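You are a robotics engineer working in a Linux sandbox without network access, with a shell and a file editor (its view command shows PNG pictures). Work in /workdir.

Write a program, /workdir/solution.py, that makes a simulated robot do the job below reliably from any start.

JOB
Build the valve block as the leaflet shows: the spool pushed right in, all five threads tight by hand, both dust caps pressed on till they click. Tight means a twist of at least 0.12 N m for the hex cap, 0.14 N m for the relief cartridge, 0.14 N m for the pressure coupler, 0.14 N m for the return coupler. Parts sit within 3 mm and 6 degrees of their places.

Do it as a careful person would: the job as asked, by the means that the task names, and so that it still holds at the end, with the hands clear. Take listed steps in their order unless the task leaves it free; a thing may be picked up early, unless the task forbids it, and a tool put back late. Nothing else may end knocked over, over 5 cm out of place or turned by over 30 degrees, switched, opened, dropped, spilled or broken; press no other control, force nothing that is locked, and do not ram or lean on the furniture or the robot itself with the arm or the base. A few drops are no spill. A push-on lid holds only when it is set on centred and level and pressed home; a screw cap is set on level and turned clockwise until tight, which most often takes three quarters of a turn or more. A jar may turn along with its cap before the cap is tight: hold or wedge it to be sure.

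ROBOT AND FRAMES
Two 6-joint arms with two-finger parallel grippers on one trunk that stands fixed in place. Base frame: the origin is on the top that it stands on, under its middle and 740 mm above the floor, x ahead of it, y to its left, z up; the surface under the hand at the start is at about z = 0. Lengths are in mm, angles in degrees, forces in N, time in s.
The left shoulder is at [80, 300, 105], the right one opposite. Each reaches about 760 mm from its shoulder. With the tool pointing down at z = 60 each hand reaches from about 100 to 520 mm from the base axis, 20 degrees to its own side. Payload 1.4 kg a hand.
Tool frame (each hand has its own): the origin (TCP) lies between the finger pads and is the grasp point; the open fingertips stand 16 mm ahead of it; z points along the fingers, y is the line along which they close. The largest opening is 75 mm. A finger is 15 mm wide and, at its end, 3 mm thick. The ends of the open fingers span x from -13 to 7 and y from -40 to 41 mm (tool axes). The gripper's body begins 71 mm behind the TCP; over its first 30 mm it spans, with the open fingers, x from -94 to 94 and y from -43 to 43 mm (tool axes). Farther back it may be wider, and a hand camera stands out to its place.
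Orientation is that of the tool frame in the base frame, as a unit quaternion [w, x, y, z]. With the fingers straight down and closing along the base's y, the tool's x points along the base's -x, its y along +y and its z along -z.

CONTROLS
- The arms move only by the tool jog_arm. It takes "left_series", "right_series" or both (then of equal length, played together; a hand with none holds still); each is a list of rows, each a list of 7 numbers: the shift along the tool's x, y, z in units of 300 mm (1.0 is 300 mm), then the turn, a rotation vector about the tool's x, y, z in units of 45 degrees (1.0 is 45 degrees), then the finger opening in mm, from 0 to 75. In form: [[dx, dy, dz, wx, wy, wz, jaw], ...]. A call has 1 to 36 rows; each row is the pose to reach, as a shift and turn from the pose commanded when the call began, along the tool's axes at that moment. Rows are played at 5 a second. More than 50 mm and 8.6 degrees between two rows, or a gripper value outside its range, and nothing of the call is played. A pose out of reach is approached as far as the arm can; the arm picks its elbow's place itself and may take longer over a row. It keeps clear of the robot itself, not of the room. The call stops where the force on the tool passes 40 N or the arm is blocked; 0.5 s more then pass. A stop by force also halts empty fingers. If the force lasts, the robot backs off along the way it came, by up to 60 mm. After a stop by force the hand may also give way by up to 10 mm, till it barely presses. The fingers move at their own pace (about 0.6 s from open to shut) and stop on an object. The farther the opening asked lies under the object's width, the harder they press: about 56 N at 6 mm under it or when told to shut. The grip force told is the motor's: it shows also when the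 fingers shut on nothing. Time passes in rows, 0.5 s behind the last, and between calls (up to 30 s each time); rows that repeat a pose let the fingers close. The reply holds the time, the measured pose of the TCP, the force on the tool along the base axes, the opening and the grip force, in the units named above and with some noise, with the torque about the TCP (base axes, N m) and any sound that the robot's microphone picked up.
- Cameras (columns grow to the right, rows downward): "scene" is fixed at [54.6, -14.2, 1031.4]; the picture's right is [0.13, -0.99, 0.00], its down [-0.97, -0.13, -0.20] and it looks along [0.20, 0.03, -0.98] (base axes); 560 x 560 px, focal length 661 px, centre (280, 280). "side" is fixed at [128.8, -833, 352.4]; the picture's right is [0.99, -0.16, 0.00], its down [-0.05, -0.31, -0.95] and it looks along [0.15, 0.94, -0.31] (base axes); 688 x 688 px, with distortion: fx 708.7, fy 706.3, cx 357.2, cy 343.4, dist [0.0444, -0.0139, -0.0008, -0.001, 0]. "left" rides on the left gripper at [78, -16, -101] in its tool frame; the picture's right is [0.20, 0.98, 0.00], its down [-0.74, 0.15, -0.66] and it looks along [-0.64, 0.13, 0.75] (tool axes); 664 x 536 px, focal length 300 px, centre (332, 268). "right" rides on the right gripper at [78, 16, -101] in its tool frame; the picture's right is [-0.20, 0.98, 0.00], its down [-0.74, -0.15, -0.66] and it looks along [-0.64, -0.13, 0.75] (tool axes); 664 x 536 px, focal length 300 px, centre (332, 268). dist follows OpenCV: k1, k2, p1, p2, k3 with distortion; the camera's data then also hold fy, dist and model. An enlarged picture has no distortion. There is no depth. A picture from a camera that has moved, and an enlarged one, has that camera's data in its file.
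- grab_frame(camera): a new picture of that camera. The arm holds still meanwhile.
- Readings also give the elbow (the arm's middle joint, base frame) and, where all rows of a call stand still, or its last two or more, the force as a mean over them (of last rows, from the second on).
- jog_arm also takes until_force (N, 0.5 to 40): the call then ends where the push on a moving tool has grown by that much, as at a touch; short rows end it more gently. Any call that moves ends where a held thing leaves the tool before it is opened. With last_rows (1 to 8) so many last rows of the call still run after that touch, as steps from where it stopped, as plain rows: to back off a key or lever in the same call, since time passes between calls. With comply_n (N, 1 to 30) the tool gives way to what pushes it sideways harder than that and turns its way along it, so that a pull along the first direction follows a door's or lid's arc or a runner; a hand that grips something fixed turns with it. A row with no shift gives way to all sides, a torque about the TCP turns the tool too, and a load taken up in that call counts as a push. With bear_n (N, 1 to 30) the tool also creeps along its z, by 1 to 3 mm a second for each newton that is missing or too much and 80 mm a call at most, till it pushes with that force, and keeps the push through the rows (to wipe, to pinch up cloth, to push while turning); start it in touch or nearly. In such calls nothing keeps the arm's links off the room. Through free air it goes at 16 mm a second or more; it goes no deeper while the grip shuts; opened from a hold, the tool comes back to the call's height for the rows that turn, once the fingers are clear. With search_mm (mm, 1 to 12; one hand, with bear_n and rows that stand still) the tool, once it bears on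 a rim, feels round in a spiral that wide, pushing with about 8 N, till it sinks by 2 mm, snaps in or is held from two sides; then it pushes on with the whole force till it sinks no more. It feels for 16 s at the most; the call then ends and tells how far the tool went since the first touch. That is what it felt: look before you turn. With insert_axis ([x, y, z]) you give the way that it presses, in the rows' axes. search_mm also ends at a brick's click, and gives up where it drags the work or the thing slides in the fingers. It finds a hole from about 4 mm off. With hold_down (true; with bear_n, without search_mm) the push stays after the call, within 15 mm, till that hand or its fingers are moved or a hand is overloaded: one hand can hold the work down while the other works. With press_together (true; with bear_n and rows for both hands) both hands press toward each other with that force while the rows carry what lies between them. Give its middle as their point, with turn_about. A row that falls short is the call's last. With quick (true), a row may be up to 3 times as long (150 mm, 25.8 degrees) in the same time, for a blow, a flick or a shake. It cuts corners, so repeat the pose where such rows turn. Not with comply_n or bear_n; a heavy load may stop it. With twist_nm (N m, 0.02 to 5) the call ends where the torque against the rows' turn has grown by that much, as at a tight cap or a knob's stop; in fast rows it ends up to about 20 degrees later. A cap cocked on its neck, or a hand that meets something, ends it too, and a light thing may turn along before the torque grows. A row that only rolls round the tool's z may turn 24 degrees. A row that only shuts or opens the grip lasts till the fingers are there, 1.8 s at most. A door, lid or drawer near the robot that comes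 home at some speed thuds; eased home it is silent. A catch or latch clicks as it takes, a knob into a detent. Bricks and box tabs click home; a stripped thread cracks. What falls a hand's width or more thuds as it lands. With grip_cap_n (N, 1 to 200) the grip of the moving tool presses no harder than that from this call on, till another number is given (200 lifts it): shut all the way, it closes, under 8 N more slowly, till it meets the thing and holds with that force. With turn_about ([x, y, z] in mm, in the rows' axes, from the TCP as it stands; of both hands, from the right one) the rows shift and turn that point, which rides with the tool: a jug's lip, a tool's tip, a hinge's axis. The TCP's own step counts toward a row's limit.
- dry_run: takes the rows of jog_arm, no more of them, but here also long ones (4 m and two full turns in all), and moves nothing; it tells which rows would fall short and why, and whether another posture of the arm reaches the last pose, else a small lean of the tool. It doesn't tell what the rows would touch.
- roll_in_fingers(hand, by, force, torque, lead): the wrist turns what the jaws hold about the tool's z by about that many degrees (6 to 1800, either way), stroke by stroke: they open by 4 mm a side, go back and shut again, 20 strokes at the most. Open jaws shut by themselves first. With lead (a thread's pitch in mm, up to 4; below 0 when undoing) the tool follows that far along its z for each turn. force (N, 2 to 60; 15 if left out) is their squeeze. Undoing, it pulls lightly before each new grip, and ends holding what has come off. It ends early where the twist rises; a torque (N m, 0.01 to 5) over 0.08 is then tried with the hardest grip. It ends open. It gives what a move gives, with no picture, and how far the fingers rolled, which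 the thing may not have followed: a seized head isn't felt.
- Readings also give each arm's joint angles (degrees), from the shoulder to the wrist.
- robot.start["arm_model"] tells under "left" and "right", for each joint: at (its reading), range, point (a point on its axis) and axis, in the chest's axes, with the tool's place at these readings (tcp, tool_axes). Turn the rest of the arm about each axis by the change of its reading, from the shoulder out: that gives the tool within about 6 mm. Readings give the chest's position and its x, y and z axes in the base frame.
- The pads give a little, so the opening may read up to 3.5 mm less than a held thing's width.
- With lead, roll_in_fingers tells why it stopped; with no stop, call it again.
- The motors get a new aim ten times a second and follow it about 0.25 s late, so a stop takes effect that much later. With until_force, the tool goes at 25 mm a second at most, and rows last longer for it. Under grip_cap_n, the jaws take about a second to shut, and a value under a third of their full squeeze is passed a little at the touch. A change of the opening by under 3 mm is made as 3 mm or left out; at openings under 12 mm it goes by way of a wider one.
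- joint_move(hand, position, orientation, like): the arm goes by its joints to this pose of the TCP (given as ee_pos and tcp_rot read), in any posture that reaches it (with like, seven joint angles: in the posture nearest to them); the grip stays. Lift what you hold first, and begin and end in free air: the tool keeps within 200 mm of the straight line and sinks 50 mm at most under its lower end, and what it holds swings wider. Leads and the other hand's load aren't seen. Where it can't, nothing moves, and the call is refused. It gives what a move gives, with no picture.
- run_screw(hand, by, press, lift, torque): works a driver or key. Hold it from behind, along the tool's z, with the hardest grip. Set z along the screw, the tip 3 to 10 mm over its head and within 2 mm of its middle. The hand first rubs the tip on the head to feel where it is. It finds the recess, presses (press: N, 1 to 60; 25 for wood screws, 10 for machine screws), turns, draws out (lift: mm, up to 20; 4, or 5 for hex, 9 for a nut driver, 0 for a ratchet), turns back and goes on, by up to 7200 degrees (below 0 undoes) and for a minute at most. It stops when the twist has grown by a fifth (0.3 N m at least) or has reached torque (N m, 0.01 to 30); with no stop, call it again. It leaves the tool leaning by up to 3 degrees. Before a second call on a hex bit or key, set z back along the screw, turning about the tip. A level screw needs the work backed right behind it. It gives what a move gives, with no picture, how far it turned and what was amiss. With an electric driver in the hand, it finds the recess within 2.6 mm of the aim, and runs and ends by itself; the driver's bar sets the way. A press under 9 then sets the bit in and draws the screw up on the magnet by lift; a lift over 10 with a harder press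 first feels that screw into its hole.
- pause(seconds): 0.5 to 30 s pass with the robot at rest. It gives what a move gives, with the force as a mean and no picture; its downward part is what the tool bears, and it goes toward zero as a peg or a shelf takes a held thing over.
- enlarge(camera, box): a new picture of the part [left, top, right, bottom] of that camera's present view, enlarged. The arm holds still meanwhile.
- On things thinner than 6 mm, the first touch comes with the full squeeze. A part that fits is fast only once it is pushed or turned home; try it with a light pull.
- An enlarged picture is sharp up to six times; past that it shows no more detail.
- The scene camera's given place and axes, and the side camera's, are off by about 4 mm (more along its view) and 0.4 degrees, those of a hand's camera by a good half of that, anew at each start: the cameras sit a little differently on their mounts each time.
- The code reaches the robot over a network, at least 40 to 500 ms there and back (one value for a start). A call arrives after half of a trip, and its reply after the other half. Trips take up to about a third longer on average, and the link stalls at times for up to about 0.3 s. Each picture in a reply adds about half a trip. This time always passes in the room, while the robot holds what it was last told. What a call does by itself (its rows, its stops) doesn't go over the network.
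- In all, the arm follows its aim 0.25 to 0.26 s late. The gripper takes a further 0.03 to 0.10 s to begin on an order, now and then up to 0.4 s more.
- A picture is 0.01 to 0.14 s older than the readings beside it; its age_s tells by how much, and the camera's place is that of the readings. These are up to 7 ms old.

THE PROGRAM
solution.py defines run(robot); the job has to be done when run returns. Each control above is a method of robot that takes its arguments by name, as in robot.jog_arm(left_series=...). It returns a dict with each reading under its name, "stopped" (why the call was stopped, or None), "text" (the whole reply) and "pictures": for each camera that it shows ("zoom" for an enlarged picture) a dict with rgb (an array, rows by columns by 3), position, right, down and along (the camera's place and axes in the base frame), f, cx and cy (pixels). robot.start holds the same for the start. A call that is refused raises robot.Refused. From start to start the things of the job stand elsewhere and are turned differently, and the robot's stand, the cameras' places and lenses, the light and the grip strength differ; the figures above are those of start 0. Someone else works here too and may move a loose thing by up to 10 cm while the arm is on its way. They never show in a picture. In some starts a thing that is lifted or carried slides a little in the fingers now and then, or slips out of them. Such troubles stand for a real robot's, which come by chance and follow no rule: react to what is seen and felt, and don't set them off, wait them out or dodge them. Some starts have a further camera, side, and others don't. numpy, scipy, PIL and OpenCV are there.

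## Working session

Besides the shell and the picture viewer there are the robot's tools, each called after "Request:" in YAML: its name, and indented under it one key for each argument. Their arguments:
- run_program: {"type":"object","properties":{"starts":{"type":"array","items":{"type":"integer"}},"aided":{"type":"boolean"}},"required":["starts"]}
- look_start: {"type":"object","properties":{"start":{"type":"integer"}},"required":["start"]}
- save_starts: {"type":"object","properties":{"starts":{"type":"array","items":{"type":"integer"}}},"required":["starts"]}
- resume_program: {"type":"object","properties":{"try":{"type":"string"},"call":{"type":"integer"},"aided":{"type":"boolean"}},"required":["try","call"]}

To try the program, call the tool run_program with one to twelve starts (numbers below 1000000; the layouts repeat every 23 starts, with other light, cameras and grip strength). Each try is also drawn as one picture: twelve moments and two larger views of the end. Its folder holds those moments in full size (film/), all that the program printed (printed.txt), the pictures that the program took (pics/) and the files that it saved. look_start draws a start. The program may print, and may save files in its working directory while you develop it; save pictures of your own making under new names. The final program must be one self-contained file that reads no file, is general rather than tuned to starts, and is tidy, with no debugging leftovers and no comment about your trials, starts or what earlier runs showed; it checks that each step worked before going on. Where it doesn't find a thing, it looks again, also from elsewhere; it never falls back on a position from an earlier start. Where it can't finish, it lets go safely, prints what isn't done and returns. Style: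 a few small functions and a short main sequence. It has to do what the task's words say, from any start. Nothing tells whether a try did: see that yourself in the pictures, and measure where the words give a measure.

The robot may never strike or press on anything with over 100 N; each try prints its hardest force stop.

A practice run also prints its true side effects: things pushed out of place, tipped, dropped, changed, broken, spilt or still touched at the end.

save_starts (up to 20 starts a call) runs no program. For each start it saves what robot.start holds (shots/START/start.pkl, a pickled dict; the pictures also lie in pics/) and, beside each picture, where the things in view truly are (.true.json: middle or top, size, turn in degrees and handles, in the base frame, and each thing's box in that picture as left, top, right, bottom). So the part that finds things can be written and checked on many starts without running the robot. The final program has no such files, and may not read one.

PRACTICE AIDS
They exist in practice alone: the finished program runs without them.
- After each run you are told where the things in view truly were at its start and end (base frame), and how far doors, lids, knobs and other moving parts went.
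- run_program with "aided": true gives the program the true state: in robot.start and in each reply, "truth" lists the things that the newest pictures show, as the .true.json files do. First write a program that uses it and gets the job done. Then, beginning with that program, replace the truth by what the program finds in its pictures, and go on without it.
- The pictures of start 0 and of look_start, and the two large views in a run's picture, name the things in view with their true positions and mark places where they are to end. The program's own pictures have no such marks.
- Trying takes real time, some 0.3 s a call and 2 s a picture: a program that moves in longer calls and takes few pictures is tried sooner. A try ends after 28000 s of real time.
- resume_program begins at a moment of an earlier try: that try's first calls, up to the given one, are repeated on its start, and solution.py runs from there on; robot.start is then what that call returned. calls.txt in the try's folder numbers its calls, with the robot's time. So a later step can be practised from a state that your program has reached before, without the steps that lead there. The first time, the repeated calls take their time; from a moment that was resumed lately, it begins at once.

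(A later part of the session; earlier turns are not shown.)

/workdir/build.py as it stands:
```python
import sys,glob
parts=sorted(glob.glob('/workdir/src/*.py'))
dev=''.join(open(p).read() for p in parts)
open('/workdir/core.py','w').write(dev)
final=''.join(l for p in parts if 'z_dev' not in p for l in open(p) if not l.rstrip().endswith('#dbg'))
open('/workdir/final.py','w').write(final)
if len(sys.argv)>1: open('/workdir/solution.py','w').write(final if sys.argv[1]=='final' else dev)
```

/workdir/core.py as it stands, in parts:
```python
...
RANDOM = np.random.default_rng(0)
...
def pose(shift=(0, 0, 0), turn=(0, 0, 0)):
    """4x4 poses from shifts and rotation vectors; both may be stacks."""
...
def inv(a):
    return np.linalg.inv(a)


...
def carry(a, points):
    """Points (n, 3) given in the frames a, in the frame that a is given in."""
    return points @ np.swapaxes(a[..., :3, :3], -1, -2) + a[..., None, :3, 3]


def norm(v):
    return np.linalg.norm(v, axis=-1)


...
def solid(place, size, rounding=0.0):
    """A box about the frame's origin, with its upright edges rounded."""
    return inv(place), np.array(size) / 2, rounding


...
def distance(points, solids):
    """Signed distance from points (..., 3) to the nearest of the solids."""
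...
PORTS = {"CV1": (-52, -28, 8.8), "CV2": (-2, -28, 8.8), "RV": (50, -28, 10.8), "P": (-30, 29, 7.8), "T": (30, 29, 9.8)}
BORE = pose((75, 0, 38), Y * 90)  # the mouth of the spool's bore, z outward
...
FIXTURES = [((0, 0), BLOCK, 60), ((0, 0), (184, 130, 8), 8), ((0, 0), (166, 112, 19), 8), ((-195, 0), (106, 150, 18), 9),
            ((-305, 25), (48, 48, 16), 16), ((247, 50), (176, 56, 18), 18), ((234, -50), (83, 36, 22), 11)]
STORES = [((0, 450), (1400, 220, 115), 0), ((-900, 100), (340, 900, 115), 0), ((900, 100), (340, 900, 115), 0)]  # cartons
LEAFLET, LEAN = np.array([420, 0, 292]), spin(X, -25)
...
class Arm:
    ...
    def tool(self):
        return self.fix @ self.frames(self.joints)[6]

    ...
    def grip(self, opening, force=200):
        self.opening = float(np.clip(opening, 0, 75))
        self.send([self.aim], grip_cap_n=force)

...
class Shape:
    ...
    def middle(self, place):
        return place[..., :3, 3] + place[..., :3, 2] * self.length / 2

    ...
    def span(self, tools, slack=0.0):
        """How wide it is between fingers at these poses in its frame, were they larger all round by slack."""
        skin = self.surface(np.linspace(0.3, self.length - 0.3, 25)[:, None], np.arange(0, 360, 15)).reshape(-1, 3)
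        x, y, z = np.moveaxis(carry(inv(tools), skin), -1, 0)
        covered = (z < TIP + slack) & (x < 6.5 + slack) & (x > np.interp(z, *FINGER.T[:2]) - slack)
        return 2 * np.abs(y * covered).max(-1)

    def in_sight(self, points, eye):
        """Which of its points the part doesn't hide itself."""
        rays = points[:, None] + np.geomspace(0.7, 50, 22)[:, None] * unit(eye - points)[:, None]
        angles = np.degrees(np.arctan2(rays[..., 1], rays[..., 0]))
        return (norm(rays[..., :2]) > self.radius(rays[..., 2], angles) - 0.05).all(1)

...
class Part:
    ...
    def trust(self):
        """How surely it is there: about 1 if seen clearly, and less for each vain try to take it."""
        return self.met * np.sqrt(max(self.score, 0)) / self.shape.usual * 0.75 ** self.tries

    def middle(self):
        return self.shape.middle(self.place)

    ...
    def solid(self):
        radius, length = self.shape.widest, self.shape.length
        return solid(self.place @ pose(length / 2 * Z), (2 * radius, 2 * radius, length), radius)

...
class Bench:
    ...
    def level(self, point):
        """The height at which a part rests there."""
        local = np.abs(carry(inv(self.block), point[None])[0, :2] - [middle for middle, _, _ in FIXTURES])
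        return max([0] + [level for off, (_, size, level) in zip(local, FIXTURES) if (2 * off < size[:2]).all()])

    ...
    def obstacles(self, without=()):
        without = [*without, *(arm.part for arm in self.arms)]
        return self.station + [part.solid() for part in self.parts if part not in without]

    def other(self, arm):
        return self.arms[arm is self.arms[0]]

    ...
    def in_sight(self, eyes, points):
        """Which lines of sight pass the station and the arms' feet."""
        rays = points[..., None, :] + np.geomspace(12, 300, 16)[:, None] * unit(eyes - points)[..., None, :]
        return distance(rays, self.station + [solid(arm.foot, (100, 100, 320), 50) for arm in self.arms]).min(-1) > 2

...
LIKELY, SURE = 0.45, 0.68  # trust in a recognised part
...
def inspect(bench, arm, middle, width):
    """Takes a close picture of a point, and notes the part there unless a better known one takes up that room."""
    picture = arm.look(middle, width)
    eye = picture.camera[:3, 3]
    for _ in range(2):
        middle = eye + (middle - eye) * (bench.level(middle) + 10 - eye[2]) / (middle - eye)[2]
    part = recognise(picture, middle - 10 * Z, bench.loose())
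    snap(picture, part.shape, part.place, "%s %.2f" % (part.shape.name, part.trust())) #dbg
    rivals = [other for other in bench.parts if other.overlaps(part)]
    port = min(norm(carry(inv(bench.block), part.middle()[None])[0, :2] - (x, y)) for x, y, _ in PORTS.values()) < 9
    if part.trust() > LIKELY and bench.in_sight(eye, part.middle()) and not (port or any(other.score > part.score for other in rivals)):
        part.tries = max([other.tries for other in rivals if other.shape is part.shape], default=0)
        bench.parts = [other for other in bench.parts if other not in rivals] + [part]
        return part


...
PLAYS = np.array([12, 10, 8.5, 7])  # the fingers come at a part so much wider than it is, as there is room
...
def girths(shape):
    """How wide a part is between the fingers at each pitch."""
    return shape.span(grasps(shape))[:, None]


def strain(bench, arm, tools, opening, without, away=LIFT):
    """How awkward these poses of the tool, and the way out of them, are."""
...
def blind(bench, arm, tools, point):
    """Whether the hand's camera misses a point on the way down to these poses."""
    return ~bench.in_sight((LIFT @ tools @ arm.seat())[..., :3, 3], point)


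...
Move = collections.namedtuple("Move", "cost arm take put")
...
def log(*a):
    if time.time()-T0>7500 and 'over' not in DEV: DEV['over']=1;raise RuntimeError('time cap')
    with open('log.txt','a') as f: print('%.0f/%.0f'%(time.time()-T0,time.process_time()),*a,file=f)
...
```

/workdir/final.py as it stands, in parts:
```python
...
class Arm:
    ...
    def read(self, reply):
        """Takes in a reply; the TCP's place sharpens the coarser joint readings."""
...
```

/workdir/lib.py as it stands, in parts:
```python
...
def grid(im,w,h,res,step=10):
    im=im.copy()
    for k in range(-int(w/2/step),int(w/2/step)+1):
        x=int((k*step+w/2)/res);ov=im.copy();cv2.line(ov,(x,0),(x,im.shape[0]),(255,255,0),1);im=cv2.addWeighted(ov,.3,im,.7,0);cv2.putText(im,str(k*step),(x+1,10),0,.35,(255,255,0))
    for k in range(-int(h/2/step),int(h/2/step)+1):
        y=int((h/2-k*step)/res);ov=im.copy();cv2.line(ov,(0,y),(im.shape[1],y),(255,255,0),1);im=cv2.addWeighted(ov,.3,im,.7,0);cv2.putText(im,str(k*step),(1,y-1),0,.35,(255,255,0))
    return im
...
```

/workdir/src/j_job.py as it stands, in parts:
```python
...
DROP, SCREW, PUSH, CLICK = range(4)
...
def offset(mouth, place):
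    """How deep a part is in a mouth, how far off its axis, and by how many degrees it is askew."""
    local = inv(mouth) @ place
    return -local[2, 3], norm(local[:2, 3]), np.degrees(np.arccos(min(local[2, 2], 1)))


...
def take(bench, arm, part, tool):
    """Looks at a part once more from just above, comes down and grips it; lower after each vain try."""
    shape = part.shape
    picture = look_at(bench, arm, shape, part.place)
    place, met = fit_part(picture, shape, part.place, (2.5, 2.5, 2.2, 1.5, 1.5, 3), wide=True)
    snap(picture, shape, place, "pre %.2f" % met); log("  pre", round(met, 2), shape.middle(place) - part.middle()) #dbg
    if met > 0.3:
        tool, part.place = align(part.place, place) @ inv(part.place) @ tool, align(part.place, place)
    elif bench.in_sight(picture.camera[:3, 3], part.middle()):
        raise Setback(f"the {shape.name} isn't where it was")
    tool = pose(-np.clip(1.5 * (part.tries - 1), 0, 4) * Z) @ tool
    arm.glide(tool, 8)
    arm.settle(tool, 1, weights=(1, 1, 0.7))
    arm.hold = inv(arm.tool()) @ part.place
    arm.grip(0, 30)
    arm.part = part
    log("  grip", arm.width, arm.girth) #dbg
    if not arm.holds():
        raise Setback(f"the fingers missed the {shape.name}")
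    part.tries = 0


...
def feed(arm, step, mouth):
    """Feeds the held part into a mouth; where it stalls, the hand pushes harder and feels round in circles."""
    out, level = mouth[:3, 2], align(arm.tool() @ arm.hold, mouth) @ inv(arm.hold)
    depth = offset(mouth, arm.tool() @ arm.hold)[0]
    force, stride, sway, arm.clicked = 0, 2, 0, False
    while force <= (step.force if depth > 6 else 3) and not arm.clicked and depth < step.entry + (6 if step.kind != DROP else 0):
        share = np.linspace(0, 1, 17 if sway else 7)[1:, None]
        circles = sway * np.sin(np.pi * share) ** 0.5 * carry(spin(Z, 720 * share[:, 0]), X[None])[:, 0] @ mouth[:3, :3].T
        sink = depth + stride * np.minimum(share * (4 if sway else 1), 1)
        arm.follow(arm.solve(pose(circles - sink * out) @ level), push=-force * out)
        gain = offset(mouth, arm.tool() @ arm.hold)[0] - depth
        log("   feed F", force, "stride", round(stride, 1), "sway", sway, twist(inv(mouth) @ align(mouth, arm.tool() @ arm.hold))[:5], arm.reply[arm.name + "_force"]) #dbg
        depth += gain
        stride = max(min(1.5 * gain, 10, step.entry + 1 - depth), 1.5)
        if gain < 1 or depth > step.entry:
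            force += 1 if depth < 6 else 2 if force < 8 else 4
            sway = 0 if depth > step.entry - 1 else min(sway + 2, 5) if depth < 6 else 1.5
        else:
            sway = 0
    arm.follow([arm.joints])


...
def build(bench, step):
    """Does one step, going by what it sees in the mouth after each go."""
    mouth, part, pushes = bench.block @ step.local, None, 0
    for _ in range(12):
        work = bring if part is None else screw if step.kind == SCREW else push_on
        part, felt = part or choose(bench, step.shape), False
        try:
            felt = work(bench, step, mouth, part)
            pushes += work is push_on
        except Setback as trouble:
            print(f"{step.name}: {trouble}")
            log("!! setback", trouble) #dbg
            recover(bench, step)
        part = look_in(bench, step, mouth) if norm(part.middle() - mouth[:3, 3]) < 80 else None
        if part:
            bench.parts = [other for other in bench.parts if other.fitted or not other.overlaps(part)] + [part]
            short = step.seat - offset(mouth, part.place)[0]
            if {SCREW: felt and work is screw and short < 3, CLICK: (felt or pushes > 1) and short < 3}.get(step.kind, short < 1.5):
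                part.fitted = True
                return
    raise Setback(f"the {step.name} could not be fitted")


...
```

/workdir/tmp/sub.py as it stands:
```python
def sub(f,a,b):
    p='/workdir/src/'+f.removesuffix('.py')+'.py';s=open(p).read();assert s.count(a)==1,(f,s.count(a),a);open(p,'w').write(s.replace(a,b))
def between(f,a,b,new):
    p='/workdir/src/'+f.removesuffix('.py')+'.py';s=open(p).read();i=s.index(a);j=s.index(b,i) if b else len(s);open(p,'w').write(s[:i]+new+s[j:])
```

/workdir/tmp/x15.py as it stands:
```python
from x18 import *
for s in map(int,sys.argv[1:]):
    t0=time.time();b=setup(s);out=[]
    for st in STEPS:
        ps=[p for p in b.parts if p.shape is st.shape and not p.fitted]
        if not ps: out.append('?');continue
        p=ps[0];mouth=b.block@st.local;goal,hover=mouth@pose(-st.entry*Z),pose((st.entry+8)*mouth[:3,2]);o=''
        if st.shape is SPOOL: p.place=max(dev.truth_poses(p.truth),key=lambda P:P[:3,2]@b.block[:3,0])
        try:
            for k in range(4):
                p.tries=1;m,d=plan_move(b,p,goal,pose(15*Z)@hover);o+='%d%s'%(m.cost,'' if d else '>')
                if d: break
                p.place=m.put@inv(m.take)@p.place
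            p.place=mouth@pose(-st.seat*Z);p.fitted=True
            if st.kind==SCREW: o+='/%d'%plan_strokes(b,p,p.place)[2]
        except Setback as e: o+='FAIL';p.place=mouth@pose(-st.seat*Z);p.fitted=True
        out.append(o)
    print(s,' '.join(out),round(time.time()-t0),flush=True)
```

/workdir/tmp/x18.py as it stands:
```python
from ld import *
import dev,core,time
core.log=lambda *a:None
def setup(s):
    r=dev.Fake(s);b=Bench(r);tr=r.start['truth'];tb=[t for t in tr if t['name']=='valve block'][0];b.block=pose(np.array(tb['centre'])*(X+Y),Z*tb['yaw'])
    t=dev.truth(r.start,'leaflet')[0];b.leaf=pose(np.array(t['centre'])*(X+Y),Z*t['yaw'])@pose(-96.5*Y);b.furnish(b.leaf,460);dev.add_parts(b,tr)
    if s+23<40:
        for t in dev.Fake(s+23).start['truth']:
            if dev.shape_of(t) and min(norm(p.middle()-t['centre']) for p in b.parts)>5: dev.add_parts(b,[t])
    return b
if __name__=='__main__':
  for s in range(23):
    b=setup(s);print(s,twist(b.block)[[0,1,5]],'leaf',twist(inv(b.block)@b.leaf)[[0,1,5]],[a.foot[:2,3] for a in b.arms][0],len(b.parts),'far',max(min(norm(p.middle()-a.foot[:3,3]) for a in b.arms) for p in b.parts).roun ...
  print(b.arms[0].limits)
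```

```bash
cd /workdir; tmp/S 028_start210 3 520 196 198 203 204 209 211; tmp/L 028_start205 150 | sed -n '/== blue/,$p' | grep -v "settle" | head -120 | tail -85
```

```text
4571/540 == blue dust cap at T
4592/542 rivals [('blue', 0, 0.67, 0.84), ('blue', 0, 0.64, 0.86), ('blue', 60, 0.28, 0.28)]
4592/542 #239 blue dust cap 0.84
4593/543 direct left 30.23090237574361
4593/543 move left 30 True pitch 30.0
4593/543 play 25.652085563864453 25.8 [11.2 11.2 11.2 11.2]
4603/545 #240 pre 0.45
4603/545 pre 0.45 [1.2 1.3 0.7]
4605/545 !! lag [52. 6.4 136.5 69.7 5. -8.9] [51.6 4.1 135.5 72.7 5.5 -8.6] [0. 0. 0. 0. 0. 0.]
4606/545 !! short left [52. 6.4 136.5 69.7 5. -8.9] [51.6 4.1 135.5 72.6 5.5 -8.6] row 4 (row 4: the arm would meet the robot's body; short by 9.0 mm 
4607/545 !! setback the left arm was stopped: it fell short
4616/547 rivals [('blue', 0, 0.66, 0.87), ('blue', 0, 0.63, 0.7), ('blue', 179, 0.31, 0.31)]
4616/547 #241 blue dust cap 0.87
4617/547 direct left 59.76997531951605
4617/547 move left 60 True pitch 30.0
4617/547 play 25.697132056033485 25.8 [12.2 12.2 12.2 12.2]
4620/547 !! dry left [59.6 2.3 139.9 67.4 8.2 -12.9] 10 row 9, 10 (row 9: the arm would meet the robot's body; short by 11.0 mm and 0.0 degrees; no cl
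4620/548 !! dry left [59.6 2.3 139.9 67.4 8.2 -12.9] 14 row 13, 14 (row 13: the arm would meet the robot's body; short by 11.0 mm and 0.0 degrees; no 
4621/548 !! dry left [59.6 2.3 139.9 67.4 8.2 -12.9] 24 row 23, 24 (row 23: the arm would meet the robot's body; short by 10.0 mm and 0.0 degrees; no 
4622/548 !! dry left [59.6 2.3 139.9 67.4 8.2 -12.9] 28 row 27, 28 (row 27: the arm would meet the robot's body; short by 9.0 mm and 0.0 degrees; no c
4622/548 !! no approach left [59.6 1.5 139.2 68.8 8.2 -12.9]
4623/549 direct left 50.77377560583391
4623/549 move left 51 True pitch 40.0
4623/549 play 25.697132056033446 25.8 [8.9 8.9 8.9 8.9]
4630/550 #242 pre 0.38
4630/550 pre 0.38 [1.4 2.1 0.1]
4635/551 grip 24.7 25.697132056033446
4638/551 slid? 0.53 0.53
4638/551 #243 hand 0.53
4638/551 in hand 0.53 [-1.2 -0.2 -0.8] 0.6 24.7
4646/551 #244 block 0.93
4646/551 register 0.93 [0.3 0.6 -0.1]
4648/551 #245 hand 0.55
4648/551 in hand 0.55 [0. 0. -0.] 0.1 24.7
4648/551 set_in -8.4 2.4
4650/551 lower -4.0 [-0.3 -0.3 2.9 -0.2 0.]
4651/551 lower -1.0 [0.3 0.4 2.1 0. -0.1]
4652/552 lower 2.0 [-0.3 -0.3 -2.7 -0.2 0.1]
4653/552 lower 5.0 [-0.1 -0. -4.2 -0.2 0.]
4655/552 feed F 0 stride 2 sway 0 [0.1 0.3 -5.8 -0. -0.1] [0.7, 0.3, 0.4]
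4657/552 feed F 0 stride 2.4 sway 0 [-0. 0.5 -10.3 -0.3 0.2] [-1.0, 1.0, 0.8]
4660/552 feed F 2 stride 1.5 sway 0 [-0. 0.5 -10.6 0.2 -0.2] [-2.6, 2.2, 3.1]
4663/552 feed F 4 stride 1.5 sway 0 [-0.4 0.4 -11.3 -0.1 0.2] [0.9, 1.3, 5.6]
4666/552 feed F 6 stride 1.5 sway 0 [-0.3 -0. -12.2 -0. -0.1] [2.4, -0.1, 9.7]
4669/552 feed F 8 stride 1.5 sway 0 [-0.5 -0.3 -12.5 -0.3 0.2] [1.7, 0.2, 12.2]
4672/552 feed F 12 stride 1.5 sway 0 [-0.8 -0.4 -13. -0.3 0.1] [2.2, 0.4, 14.2]
4674/552 feed F 16 stride 1.5 sway 0 [-1.5 -0.8 -13.9 -0.5 0.5] [-0.9, 2.7, 17.6]
4677/552 feed F 20 stride 1.5 sway 0 [-2.7 -1.5 -15.6 -0.6 0.8] [-0.4, 1.9, 22.6]
4680/552 feed F 24 stride 1.5 sway 0 [-3.7 -2.4 -20.4 -1. 1.3] [0.7, 2.9, 26.3]
4683/552 #246 block 0.87
4683/552 register 0.87 [1.4 0.8 0.]
4685/552 #247 hand 0.57
4685/552 in hand 0.57 [-0.1 0. -0.] 0.5 24.7
4685/552 set_in 10.6 0.3
4695/553 #248 block 0.90
4695/553 register 0.9 [0.3 -0. 0.6]
4697/553 #249 port 0.60
4697/553 look_in [0.6, 0.57] [8.5 0.4 0.3] 
4697/554 play 25.793621947096817 25.8 [4.5 3.7 3. 2.5]
4708/554 #250 pre 0.57
4708/554 pre 0.57 [0.5 -0.5 0.7]
4711/554 grip 24.4 25.793621947096817
4713/554 #251 block 0.76
4713/554 register 0.76 [-0.7 -0.2 -0.2]
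4715/555 slid? 0.48 0.47
4715/555 #252 hand 0.48
4715/555 in hand 0.48 [0.2 -0.4 -0.2] 0.7 24.4
4715/555 set_in 7.7 1.3
4719/555 feed F 0 stride 2 sway 0 [0.3 -1.4 -8. -0.1 -0.] [0.4, 0.5, 1.0]
4725/555 feed F 2 stride 1.5 sway 1.5 [0.5 -1. -8.5 0.2 0.2] [-0.7, -0.7, 2.3]
4731/555 feed F 4 stride 1.5 sway 1.5 [0.4 -1.2 -8.9 -0.2 0.] [-2.5, -2.8, 2.8]
4737/555 feed F 6 stride 1.5 sway 1.5 [0.7 -1.1 -9.1 -0.1 0.1] [-2.2, -0.4, 5.5]
4740/555 stop: None ['heard: snap']
4740/555 feed F 8 stride 1.5 sway 0 [0.9 -1.4 -10.3 -0.4 -0.3] [-0.4, 1.3, 12.4]
4743/555 #253 block 0.75
4743/555 register 0.75 [0.2 0.3 0.3]
4745/555 slid? 0.4 0.41
4745/555 #254 hand 0.40
4745/555 in hand 0.4 [-0.2 -0.2 0.1] 0.8 24.4
4745/555 set_in 9.2 1.0
4754/556 #255 block 0.94
4754/556 register 0.94 [-0.6 -0.2 1.]
4756/556 #256 port 0.58
4756/556 look_in [0.58, 0.54] [8.8 0.7 1.3] 
4759/556 end
```

View /workdir/tmp/o.png

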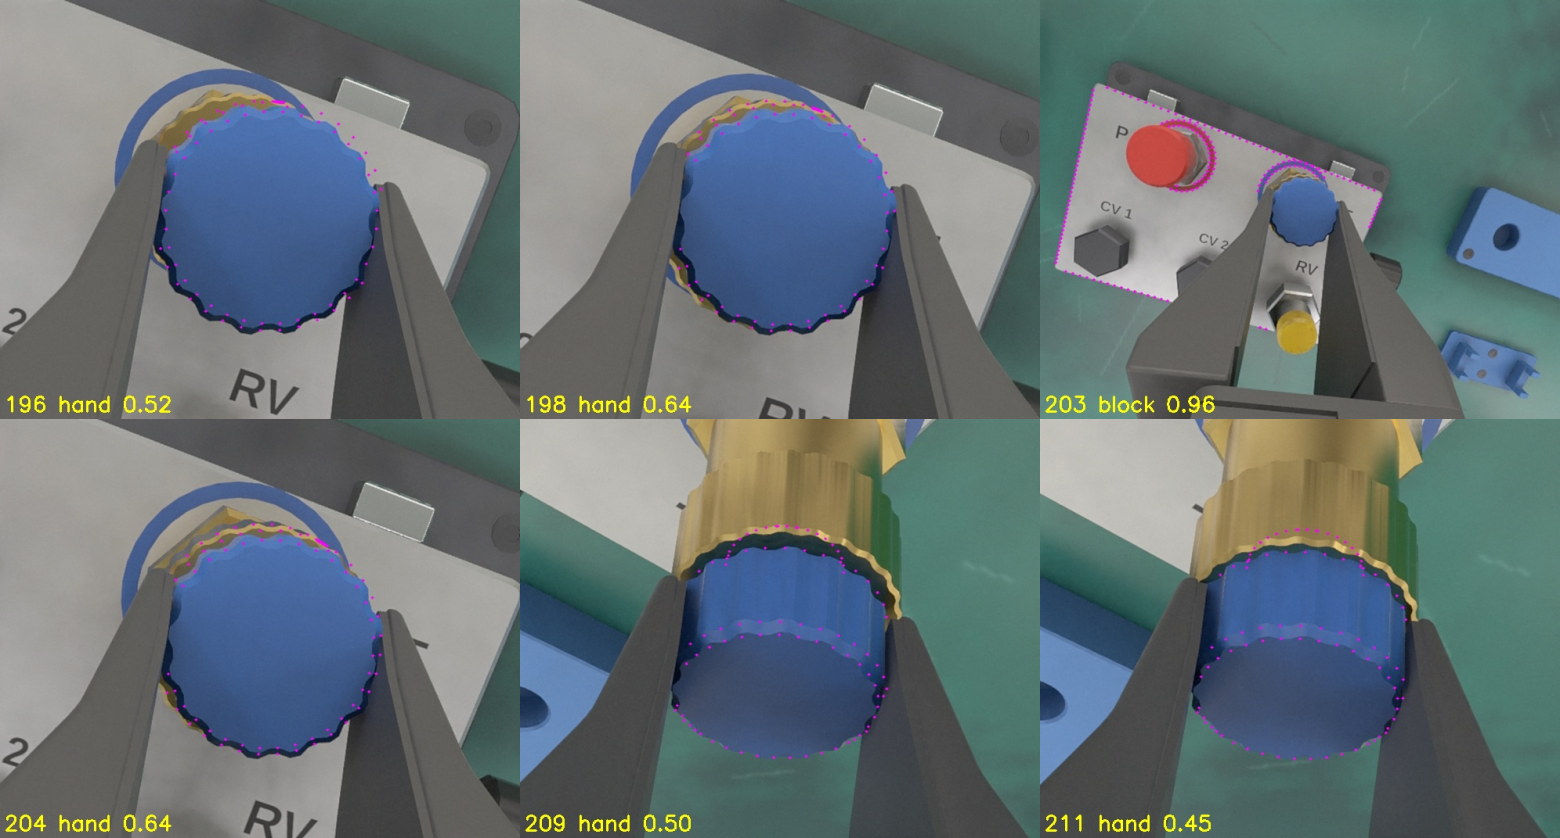

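```bash
cd /workdir; awk 'length>132 {print FILENAME": "FNR": "length": "$0}' final.py; python3 - <<'EOF'
import re,glob
for f in sorted(glob.glob('runs/0[12]*/log.txt')):
    t=open(f).read()
    if '== blue dust' not in t or '== red dust' not in t or 'end\n' not in t[-20:]: continue
    r=t.split('== red dust')[1].split('== blue dust')
    print(f[5:17],[(s.count('look_in'),s.count(' set_in '),s.count('heard: snap'),re.findall(r'True pitch ([\d.]+)',s)) for s in r])
EOF
```

```text
final.py: 423: 135:         splits = np.max([norm(steps[:, :3]) / 45, norm(steps[:, 3:]) / 8, np.abs(np.diff(ends, axis=0)).max(1) / 8], 0).astype(int) + 1
final.py: 929: 133:         self.station = self.stand + [solid(self.block @ pose((*middle, size[2] / 2)), size) for middle, size, _ in FIXTURES + STORES]
final.py: 1123: 136:     if part.trust() > LIKELY and bench.in_sight(eye, part.middle()) and not (port or any(other.score > part.score for other in rivals)):
final.py: 1131: 136:     spots = np.array(list(itertools.product(np.arange(-660, 620, 45), np.arange(-420, 300, 45), [0]))) + RANDOM.uniform(0, 45) * (X + Y)
final.py: 1133: 135:     spots = np.array([spot + bench.level(spot) * Z for spot in spots if min(norm(spot - arm.foot[:3, 3]) for arm in bench.arms) < 780])
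final.py: 1223: 135:     costs = strain(bench, arm, tools, girths(part.shape) + PLAYS[-2], [part]) + 25 * blind(bench, arm, tools, part.shape.middle(place))
final.py: 1234: 143:         station, turn = np.where(kind > 1, shape.length / 2, station), np.where(kind > 1, np.outer(X, 90 * np.sign(pitch)), np.outer(Y, pitch))
final.py: 1238: 149:         costs += 8 * (spans - shape.span(holds, -2.5)) + 4 * (z - low[4]) + 0.3 * shape.weight * np.abs(station - shape.length / 2) + 15 * (kind > 1)
final.py: 1239: 161:         tries = np.clip(RANDOM.normal(tries[np.argsort(costs)[:50]].repeat(20, 0), spread * (high - low) * (1, 1, 3, 4, 4, 0)), low - (360, 0, 0, 0, 0, 0), high)
final.py: 1256: 136:     moves = [Move(a + b, arm, take, put) for arm, picks, sets in zip(bench.arms, takes, puts) for take, a, put, b in zip(*picks, *sets)]
final.py: 1263: 140:     solids = bench.obstacles([part]) + [solid(bench.block @ BORE, (60, 60, 260))] + [solid(arm.foot, (130, 240, 100)) for arm in bench.arms]
015_start0/l [(1, 2, 1, ['15.0']), (1, 2, 1, ['15.0'])]
017_start115 [(1, 2, 1, ['15.0']), (1, 2, 1, ['15.0'])]
017_start116 [(1, 2, 1, ['15.0']), (1, 2, 1, ['15.0'])]
017_start118 [(1, 2, 1, ['15.0']), (1, 2, 1, ['30.0'])]
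017_start119 [(1, 2, 1, ['15.0']), (1, 2, 1, ['15.0'])]
017_start120 [(1, 2, 1, ['15.0']), (2, 6, 1, ['30.0'])]
017_start122 [(1, 2, 1, ['15.0']), (1, 2, 1, ['15.0'])]
019_start123 [(1, 4, 1, ['15.0']), (1, 12, 1, ['30.0', '40.0'])]
019_start124 [(1, 2, 1, ['15.0']), (2, 4, 1, ['30.0'])]
019_start125 [(1, 2, 1, ['30.0']), (1, 2, 1, ['15.0'])]
019_start129 [(1, 2, 1, ['30.0']), (1, 2, 1, ['15.0'])]
019_start133 [(1, 2, 1, ['15.0']), (1, 7, 1, ['40.0'])]
019_start134 [(1, 2, 1, ['40.0']), (1, 2, 1, ['15.0'])]
023_start126 [(1, 2, 1, ['15.0']), (2, 4, 1, ['30.0'])]
023_start127 [(1, 2, 1, ['15.0']), (1, 2, 1, ['15.0'])]
023_start131 [(1, 2, 1, ['0.0']), (1, 2, 1, ['15.0'])]
023_start132 [(1, 2, 1, ['15.0']), (1, 2, 1, ['15.0'])]
023_start135 [(1, 2, 1, ['30.0', '0.0']), (1, 2, 1, ['50.0'])]
023_start137 [(1, 2, 1, ['15.0']), (1, 2, 1, ['15.0'])]
023_start141 [(1, 2, 1, ['15.0']), (2, 8, 1, ['30.0'])]
023_start142 [(1, 2, 1, ['15.0']), (1, 2, 1, ['15.0'])]
023_start144 [(1, 2, 1, ['15.0']), (1, 2, 1, ['15.0'])]
023_start145 [(1, 2, 1, ['15.0']), (1, 2, 1, ['15.0'])]
028_start200 [(1, 2, 1, ['0.0']), (1, 2, 1, ['15.0'])]
028_start201 [(1, 2, 1, ['15.0']), (1, 2, 1, ['15.0'])]
028_start202 [(1, 2, 1, ['15.0']), (1, 2, 1, ['40.0'])]
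028_start203 [(1, 2, 1, ['30.0']), (1, 2, 1, ['15.0'])]
028_start204 [(1, 2, 1, ['0.0']), (1, 2, 1, ['45.0'])]
028_start205 [(1, 2, 1, ['30.0', '15.0', '15.0', '15.0']), (2, 4, 1, ['30.0', '30.0', '40.0'])]
028_start206 [(1, 2, 1, ['15.0']), (1, 2, 1, ['15.0'])]
028_start207 [(1, 2, 1, ['15.0']), (1, 2, 1, ['15.0'])]
028_start208 [(1, 2, 1, ['15.0']), (1, 2, 1, ['15.0'])]
028_start209 [(1, 2, 1, ['15.0']), (1, 2, 1, ['15.0'])]
028_start210 [(1, 2, 1, ['15.0']), (2, 7, 1, ['30.0'])]
028_start211 [(1, 2, 1, ['15.0']), (1, 2, 1, ['15.0'])]
```

```bash
cd /workdir/tmp; cat > e2.py <<'EOF'
from sub import *
sub('d_arm','''        splits = np.max([norm(steps[:, :3]) / 45, norm(steps[:, 3:]) / 8, np.abs(np.diff(ends, axis=0)).max(1) / 8], 0).astype(int) + 1
        aims = np.vstack([np.linspace(a, b, n + 1)[1:] for a, b, n in zip(ends, aims, splits)])
''','''        lengths = np.max([norm(steps[:, :3]) / 45, norm(steps[:, 3:]) / 8, np.abs(np.diff(ends, axis=0)).max(1) / 8], 0)
        aims = np.vstack([np.linspace(a, b, int(length) + 2)[1:] for a, b, length in zip(ends, aims, lengths)])
''')
sub('h_bench','''        self.station = self.stand + [solid(self.block @ pose((*middle, size[2] / 2)), size) for middle, size, _ in FIXTURES + STORES]
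        self.station.append(solid(leaflet @ LEAN @ pose((0, 50, 150)), (width, 130, 340)))
''','''        boxes = [solid(self.block @ pose((*middle, size[2] / 2)), size) for middle, size, _ in FIXTURES + STORES]
        self.station = self.stand + boxes + [solid(leaflet @ LEAN @ pose((0, 50, 150)), (width, 130, 340))]
''')
sub('h_bench','''    port = min(norm(carry(inv(bench.block), part.middle()[None])[0, :2] - (x, y)) for x, y, _ in PORTS.values()) < 9
    if part.trust() > LIKELY and bench.in_sight(eye, part.middle()) and not (port or any(other.score > part.score for other in rivals)):
''','''    is_port = min(norm(carry(inv(bench.block), part.middle()[None])[0, :2] - (x, y)) for x, y, _ in PORTS.values()) < 9
    beaten = any(other.score > part.score for other in rivals)
    if part.trust() > LIKELY and bench.in_sight(eye, part.middle()) and not is_port and not beaten:
''')
sub('h_bench','''    spots = np.array(list(itertools.product(np.arange(-660, 620, 45), np.arange(-420, 300, 45), [0]))) + RANDOM.uniform(0, 45) * (X + Y)
    spots = carry(bench.block, spots[norm((spots - carry(inv(bench.block), around[None])) * (1, 1.6, 0)) < reach])
    spots = np.array([spot + bench.level(spot) * Z for spot in spots if min(norm(spot - arm.foot[:3, 3]) for arm in bench.arms) < 780])
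''','''    grid = np.mgrid[-660:620:45, -420:300:45, :1].reshape(3, -1).T + RANDOM.uniform(0, 45) * (X + Y)
    spots = carry(bench.block, grid[norm((grid - carry(inv(bench.block), around[None])) * (1, 1.6, 0)) < reach])
    spots = spots[np.min([norm(spots - arm.foot[:3, 3]) for arm in bench.arms], 0) < 780]
    spots = spots + np.outer([bench.level(spot) for spot in spots], Z)
''')
sub('i_plan','''    costs = strain(bench, arm, tools, girths(part.shape) + PLAYS[-2], [part]) + 25 * blind(bench, arm, tools, part.shape.middle(place))
''','''    costs = strain(bench, arm, tools, girths(part.shape) + PLAYS[-2], [part])
    costs += 25 * blind(bench, arm, tools, part.shape.middle(place))
''')
sub('i_plan','''        station, turn = np.where(kind > 1, shape.length / 2, station), np.where(kind > 1, np.outer(X, 90 * np.sign(pitch)), np.outer(Y, pitch))
''','''        endwise = kind > 1
        station = np.where(endwise, shape.length / 2, station)
        turn = np.where(endwise, np.outer(X, 90 * np.sign(pitch)), np.outer(Y, pitch))
''')
sub('i_plan','''        costs += 8 * (spans - shape.span(holds, -2.5)) + 4 * (z - low[4]) + 0.3 * shape.weight * np.abs(station - shape.length / 2) + 15 * (kind > 1)
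        tries = np.clip(RANDOM.normal(tries[np.argsort(costs)[:50]].repeat(20, 0), spread * (high - low) * (1, 1, 3, 4, 4, 0)), low - (360, 0, 0, 0, 0, 0), high)
''','''        costs += 8 * (spans - shape.span(holds, -2.5)) + 4 * (z - low[4]) + 15 * endwise
        costs += 0.3 * shape.weight * np.abs(station - shape.length / 2)
        tries = RANDOM.normal(tries[np.argsort(costs)[:50]].repeat(20, 0), spread * (high - low) * (1, 1, 3, 4, 4, 0))
        tries = np.clip(tries, low - (360, 0, 0, 0, 0, 0), high)
''')
sub('i_plan','''    moves = [Move(a + b, arm, take, put) for arm, picks, sets in zip(bench.arms, takes, puts) for take, a, put, b in zip(*picks, *sets)]
''','''    moves = [Move(take_cost + put_cost, arm, take, put) for arm, picks, sets in zip(bench.arms, takes, puts)
             for take, take_cost, put, put_cost in zip(*picks, *sets)]
''')
sub('i_plan','''    solids = bench.obstacles([part]) + [solid(bench.block @ BORE, (60, 60, 260))] + [solid(arm.foot, (130, 240, 100)) for arm in bench.arms]
    spots = spots[(distance(spots + 5 * Z, solids) > part.shape.length / 2 + 25) & (spots[:, 0] > 80)]
''','''    kept_free = [solid(bench.block @ BORE, (60, 60, 260))] + [solid(arm.foot, (130, 240, 100)) for arm in bench.arms]
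    room = distance(spots + 5 * Z, bench.obstacles([part]) + kept_free)
    spots = spots[(room > part.shape.length / 2 + 25) & (spots[:, 0] > 80)]
''')
sub('j_job','''    force, stride, sway, arm.clicked = 0, 2, 0, False
''','''    force, stride, sway = 0, 2, 0
''')
sub('j_job','''    arm.hold = inv(arm.tool()) @ part.place
    arm.grip(0, 30)
''','''    arm.hold, arm.clicked = inv(arm.tool()) @ part.place, False
    arm.grip(0, 30)
''')
sub('j_job','''            short = step.seat - offset(mouth, part.place)[0]
            if {SCREW: felt and work is screw and short < 3, CLICK: (felt or pushes > 1) and short < 3}.get(step.kind, short < 1.5):
                part.fitted = True
''','''            short = step.seat - offset(mouth, part.place)[0]
            firm = felt and work is screw if step.kind == SCREW else felt or pushes > 3
            if firm and short < 3 if step.kind in (SCREW, CLICK) else short < 1.5:
                part.fitted = True
''')
EOF
python3 e2.py; cd ..; grep -n "clicked" src/*.py; sed -n '/^def build/,/^def run/p' src/j_job.py
```

```text
src/d_arm.py:24:        self.opening, self.joints, self.clicked = 75.0, self.angles(model["at"]), False
src/d_arm.py:45:        self.clicked |= any("heard" in line and "snap" in line for line in reply["text"].splitlines())
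src/j_job.py:103:    arm.hold, arm.clicked = inv(arm.tool()) @ part.place, False
src/j_job.py:160:    while force <= (step.force if depth > 6 else 3) and not arm.clicked and depth < step.entry + (6 if step.kind != DROP else 0):
src/j_job.py:186:        if attempt and (arm.clicked or off < tolerance and depth > min(step.entry - 1.7, 4 + step.entry / attempt)):
src/j_job.py:196:    """Takes a loose part and sets it in, or else lays it down where it is better to be had. Tells whether it clicked."""
src/j_job.py:213:    return arm.clicked
src/j_job.py:217:    """Takes hold of a part that stands in its mouth, and feeds it further. Tells whether it clicked."""
src/j_job.py:224:    return move.arm.clicked
def build(bench, step):
    """Does one step, going by what it sees in the mouth after each go."""
    mouth, part, pushes = bench.block @ step.local, None, 0
    for _ in range(12):
        work = bring if part is None else screw if step.kind == SCREW else push_on
        part, felt = part or choose(bench, step.shape), False
        try:
            felt = work(bench, step, mouth, part)
            pushes += work is push_on
        except Setback as trouble:
            print(f"{step.name}: {trouble}")
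            log("!! setback", trouble) #dbg
            recover(bench, step)
        part = look_in(bench, step, mouth) if norm(part.middle() - mouth[:3, 3]) < 80 else None
        if part:
            bench.parts = [other for other in bench.parts if other.fitted or not other.overlaps(part)] + [part]
            short = step.seat - offset(mouth, part.place)[0]
            firm = felt and work is screw if step.kind == SCREW else felt or pushes > 3
            if firm and short < 3 if step.kind in (SCREW, CLICK) else short < 1.5:
                part.fitted = True
                return
    raise Setback(f"the {step.name} could not be fitted")


def run(robot):
```

```bash
cd /workdir/tmp; cat > e3.py <<'EOF'
from sub import *
sub('j_job','''            firm = felt and work is screw if step.kind == SCREW else felt or pushes > 3
            if firm and short < 3 if step.kind in (SCREW, CLICK) else short < 1.5:
''','''            home = {SCREW: felt and work is screw, CLICK: felt or pushes > 3}.get(step.kind, short < 1.5)
            if home and short < 3:
''')
EOF
python3 e3.py; cd ..; python3 build.py dev; cd tmp; (timeout 500 python3 x15.py 3 & timeout 500 python3 x15.py 21 & timeout 500 python3 x15.py 15; wait); python3 - <<'EOF'
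import numpy as np, itertools
a=np.array(list(itertools.product(np.arange(-660, 620, 45), np.arange(-420, 300, 45), [0])));b=np.mgrid[-660:620:45, -420:300:45, :1].reshape(3, -1).T
print((a==b).all(), np.outer([], np.eye(3)[2]).shape)
EOF
```

```text
3 18 23 18 95>60 1/180 3/180 56>21/180 26 43/180 27/160 7 23 37
15 35 45 45 45 25/60 27/60 35/60 FAIL FAIL 61>40/80 26 31 55
21 18 22 18 46 3/180 4/180 105>22/180 50 99>42>21/180 47/180 36 ? 79
True (0, 3)
```

```bash
cd /workdir; ls; wc -l src/*.py solution.py final.py; diff -r src src_bak_0650 | head -150
```

```text
__pycache__
blockfit.py
build.py
core.py
dev.py
exp.py
exp2.py
final.py
lib.py
pics
runs
shots
solution.py
src
src_bak_0400
src_bak_0630
src_bak_0650
src_old
start0
tmp
    98 src/a_geometry.py
    14 src/a_things.py
    70 src/b_picture.py
    87 src/c_kinematics.py
   252 src/d_arm.py
   144 src/e_shapes.py
   107 src/f_block.py
   151 src/g_parts.py
   268 src/h_bench.py
   163 src/i_plan.py
   380 src/j_job.py
    42 src/z_dev.py
  1776 solution.py
  1684 final.py
  5236 total
diff -r src/d_arm.py src_bak_0650/d_arm.py
160,161c160,161
<         lengths = np.max([norm(steps[:, :3]) / 45, norm(steps[:, 3:]) / 8, np.abs(np.diff(ends, axis=0)).max(1) / 8], 0)
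<         aims = np.vstack([np.linspace(a, b, int(length) + 2)[1:] for a, b, length in zip(ends, aims, lengths)])
---
>         splits = np.max([norm(steps[:, :3]) / 45, norm(steps[:, 3:]) / 8, np.abs(np.diff(ends, axis=0)).max(1) / 8], 0).astype(int) + 1
>         aims = np.vstack([np.linspace(a, b, n + 1)[1:] for a, b, n in zip(ends, aims, splits)])
diff -r src/h_bench.py src_bak_0650/h_bench.py
20,21c20,21
<         boxes = [solid(self.block @ pose((*middle, size[2] / 2)), size) for middle, size, _ in FIXTURES + STORES]
<         self.station = self.stand + boxes + [solid(leaflet @ LEAN @ pose((0, 50, 150)), (width, 130, 340))]
---
>         self.station = self.stand + [solid(self.block @ pose((*middle, size[2] / 2)), size) for middle, size, _ in FIXTURES + STORES]
>         self.station.append(solid(leaflet @ LEAN @ pose((0, 50, 150)), (width, 130, 340)))
219,221c219,220
<     is_port = min(norm(carry(inv(bench.block), part.middle()[None])[0, :2] - (x, y)) for x, y, _ in PORTS.values()) < 9
<     beaten = any(other.score > part.score for other in rivals)
<     if part.trust() > LIKELY and bench.in_sight(eye, part.middle()) and not is_port and not beaten:
---
>     port = min(norm(carry(inv(bench.block), part.middle()[None])[0, :2] - (x, y)) for x, y, _ in PORTS.values()) < 9
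>     if part.trust() > LIKELY and bench.in_sight(eye, part.middle()) and not (port or any(other.score > part.score for other in rivals)):
229,232c228,230
<     grid = np.mgrid[-660:620:45, -420:300:45, :1].reshape(3, -1).T + RANDOM.uniform(0, 45) * (X + Y)
<     spots = carry(bench.block, grid[norm((grid - carry(inv(bench.block), around[None])) * (1, 1.6, 0)) < reach])
<     spots = spots[np.min([norm(spots - arm.foot[:3, 3]) for arm in bench.arms], 0) < 780]
<     spots = spots + np.outer([bench.level(spot) for spot in spots], Z)
---
>     spots = np.array(list(itertools.product(np.arange(-660, 620, 45), np.arange(-420, 300, 45), [0]))) + RANDOM.uniform(0, 45) * (X + Y)
>     spots = carry(bench.block, spots[norm((spots - carry(inv(bench.block), around[None])) * (1, 1.6, 0)) < reach])
>     spots = np.array([spot + bench.level(spot) * Z for spot in spots if min(norm(spot - arm.foot[:3, 3]) for arm in bench.arms) < 780])
diff -r src/i_plan.py src_bak_0650/i_plan.py
57,58c57
<     costs = strain(bench, arm, tools, girths(part.shape) + PLAYS[-2], [part])
<     costs += 25 * blind(bench, arm, tools, part.shape.middle(place))
---
>     costs = strain(bench, arm, tools, girths(part.shape) + PLAYS[-2], [part]) + 25 * blind(bench, arm, tools, part.shape.middle(place))
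69,71c68
<         endwise = kind > 1
<         station = np.where(endwise, shape.length / 2, station)
<         turn = np.where(endwise, np.outer(X, 90 * np.sign(pitch)), np.outer(Y, pitch))
---
>         station, turn = np.where(kind > 1, shape.length / 2, station), np.where(kind > 1, np.outer(X, 90 * np.sign(pitch)), np.outer(Y, pitch))
75,78c72,73
<         costs += 8 * (spans - shape.span(holds, -2.5)) + 4 * (z - low[4]) + 15 * endwise
<         costs += 0.3 * shape.weight * np.abs(station - shape.length / 2)
<         tries = RANDOM.normal(tries[np.argsort(costs)[:50]].repeat(20, 0), spread * (high - low) * (1, 1, 3, 4, 4, 0))
<         tries = np.clip(tries, low - (360, 0, 0, 0, 0, 0), high)
---
>         costs += 8 * (spans - shape.span(holds, -2.5)) + 4 * (z - low[4]) + 0.3 * shape.weight * np.abs(station - shape.length / 2) + 15 * (kind > 1)
>         tries = np.clip(RANDOM.normal(tries[np.argsort(costs)[:50]].repeat(20, 0), spread * (high - low) * (1, 1, 3, 4, 4, 0)), low - (360, 0, 0, 0, 0, 0), high)
95,96c90
<     moves = [Move(take_cost + put_cost, arm, take, put) for arm, picks, sets in zip(bench.arms, takes, puts)
<              for take, take_cost, put, put_cost in zip(*picks, *sets)]
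---
>     moves = [Move(a + b, arm, take, put) for arm, picks, sets in zip(bench.arms, takes, puts) for take, a, put, b in zip(*picks, *sets)]
103,105c97,98
<     kept_free = [solid(bench.block @ BORE, (60, 60, 260))] + [solid(arm.foot, (130, 240, 100)) for arm in bench.arms]
<     room = distance(spots + 5 * Z, bench.obstacles([part]) + kept_free)
<     spots = spots[(room > part.shape.length / 2 + 25) & (spots[:, 0] > 80)]
---
>     solids = bench.obstacles([part]) + [solid(bench.block @ BORE, (60, 60, 260))] + [solid(arm.foot, (130, 240, 100)) for arm in bench.arms]
>     spots = spots[(distance(spots + 5 * Z, solids) > part.shape.length / 2 + 25) & (spots[:, 0] > 80)]
diff -r src/j_job.py src_bak_0650/j_job.py
103c103
<     arm.hold, arm.clicked = inv(arm.tool()) @ part.place, False
---
>     arm.hold = inv(arm.tool()) @ part.place
159c159
<     force, stride, sway = 0, 2, 0
---
>     force, stride, sway, arm.clicked = 0, 2, 0, False
356,357c356
<             home = {SCREW: felt and work is screw, CLICK: felt or pushes > 3}.get(step.kind, short < 1.5)
<             if home and short < 3:
---
>             if {SCREW: felt and work is screw and short < 3, CLICK: (felt or pushes > 1) and short < 3}.get(step.kind, short < 1.5):
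```

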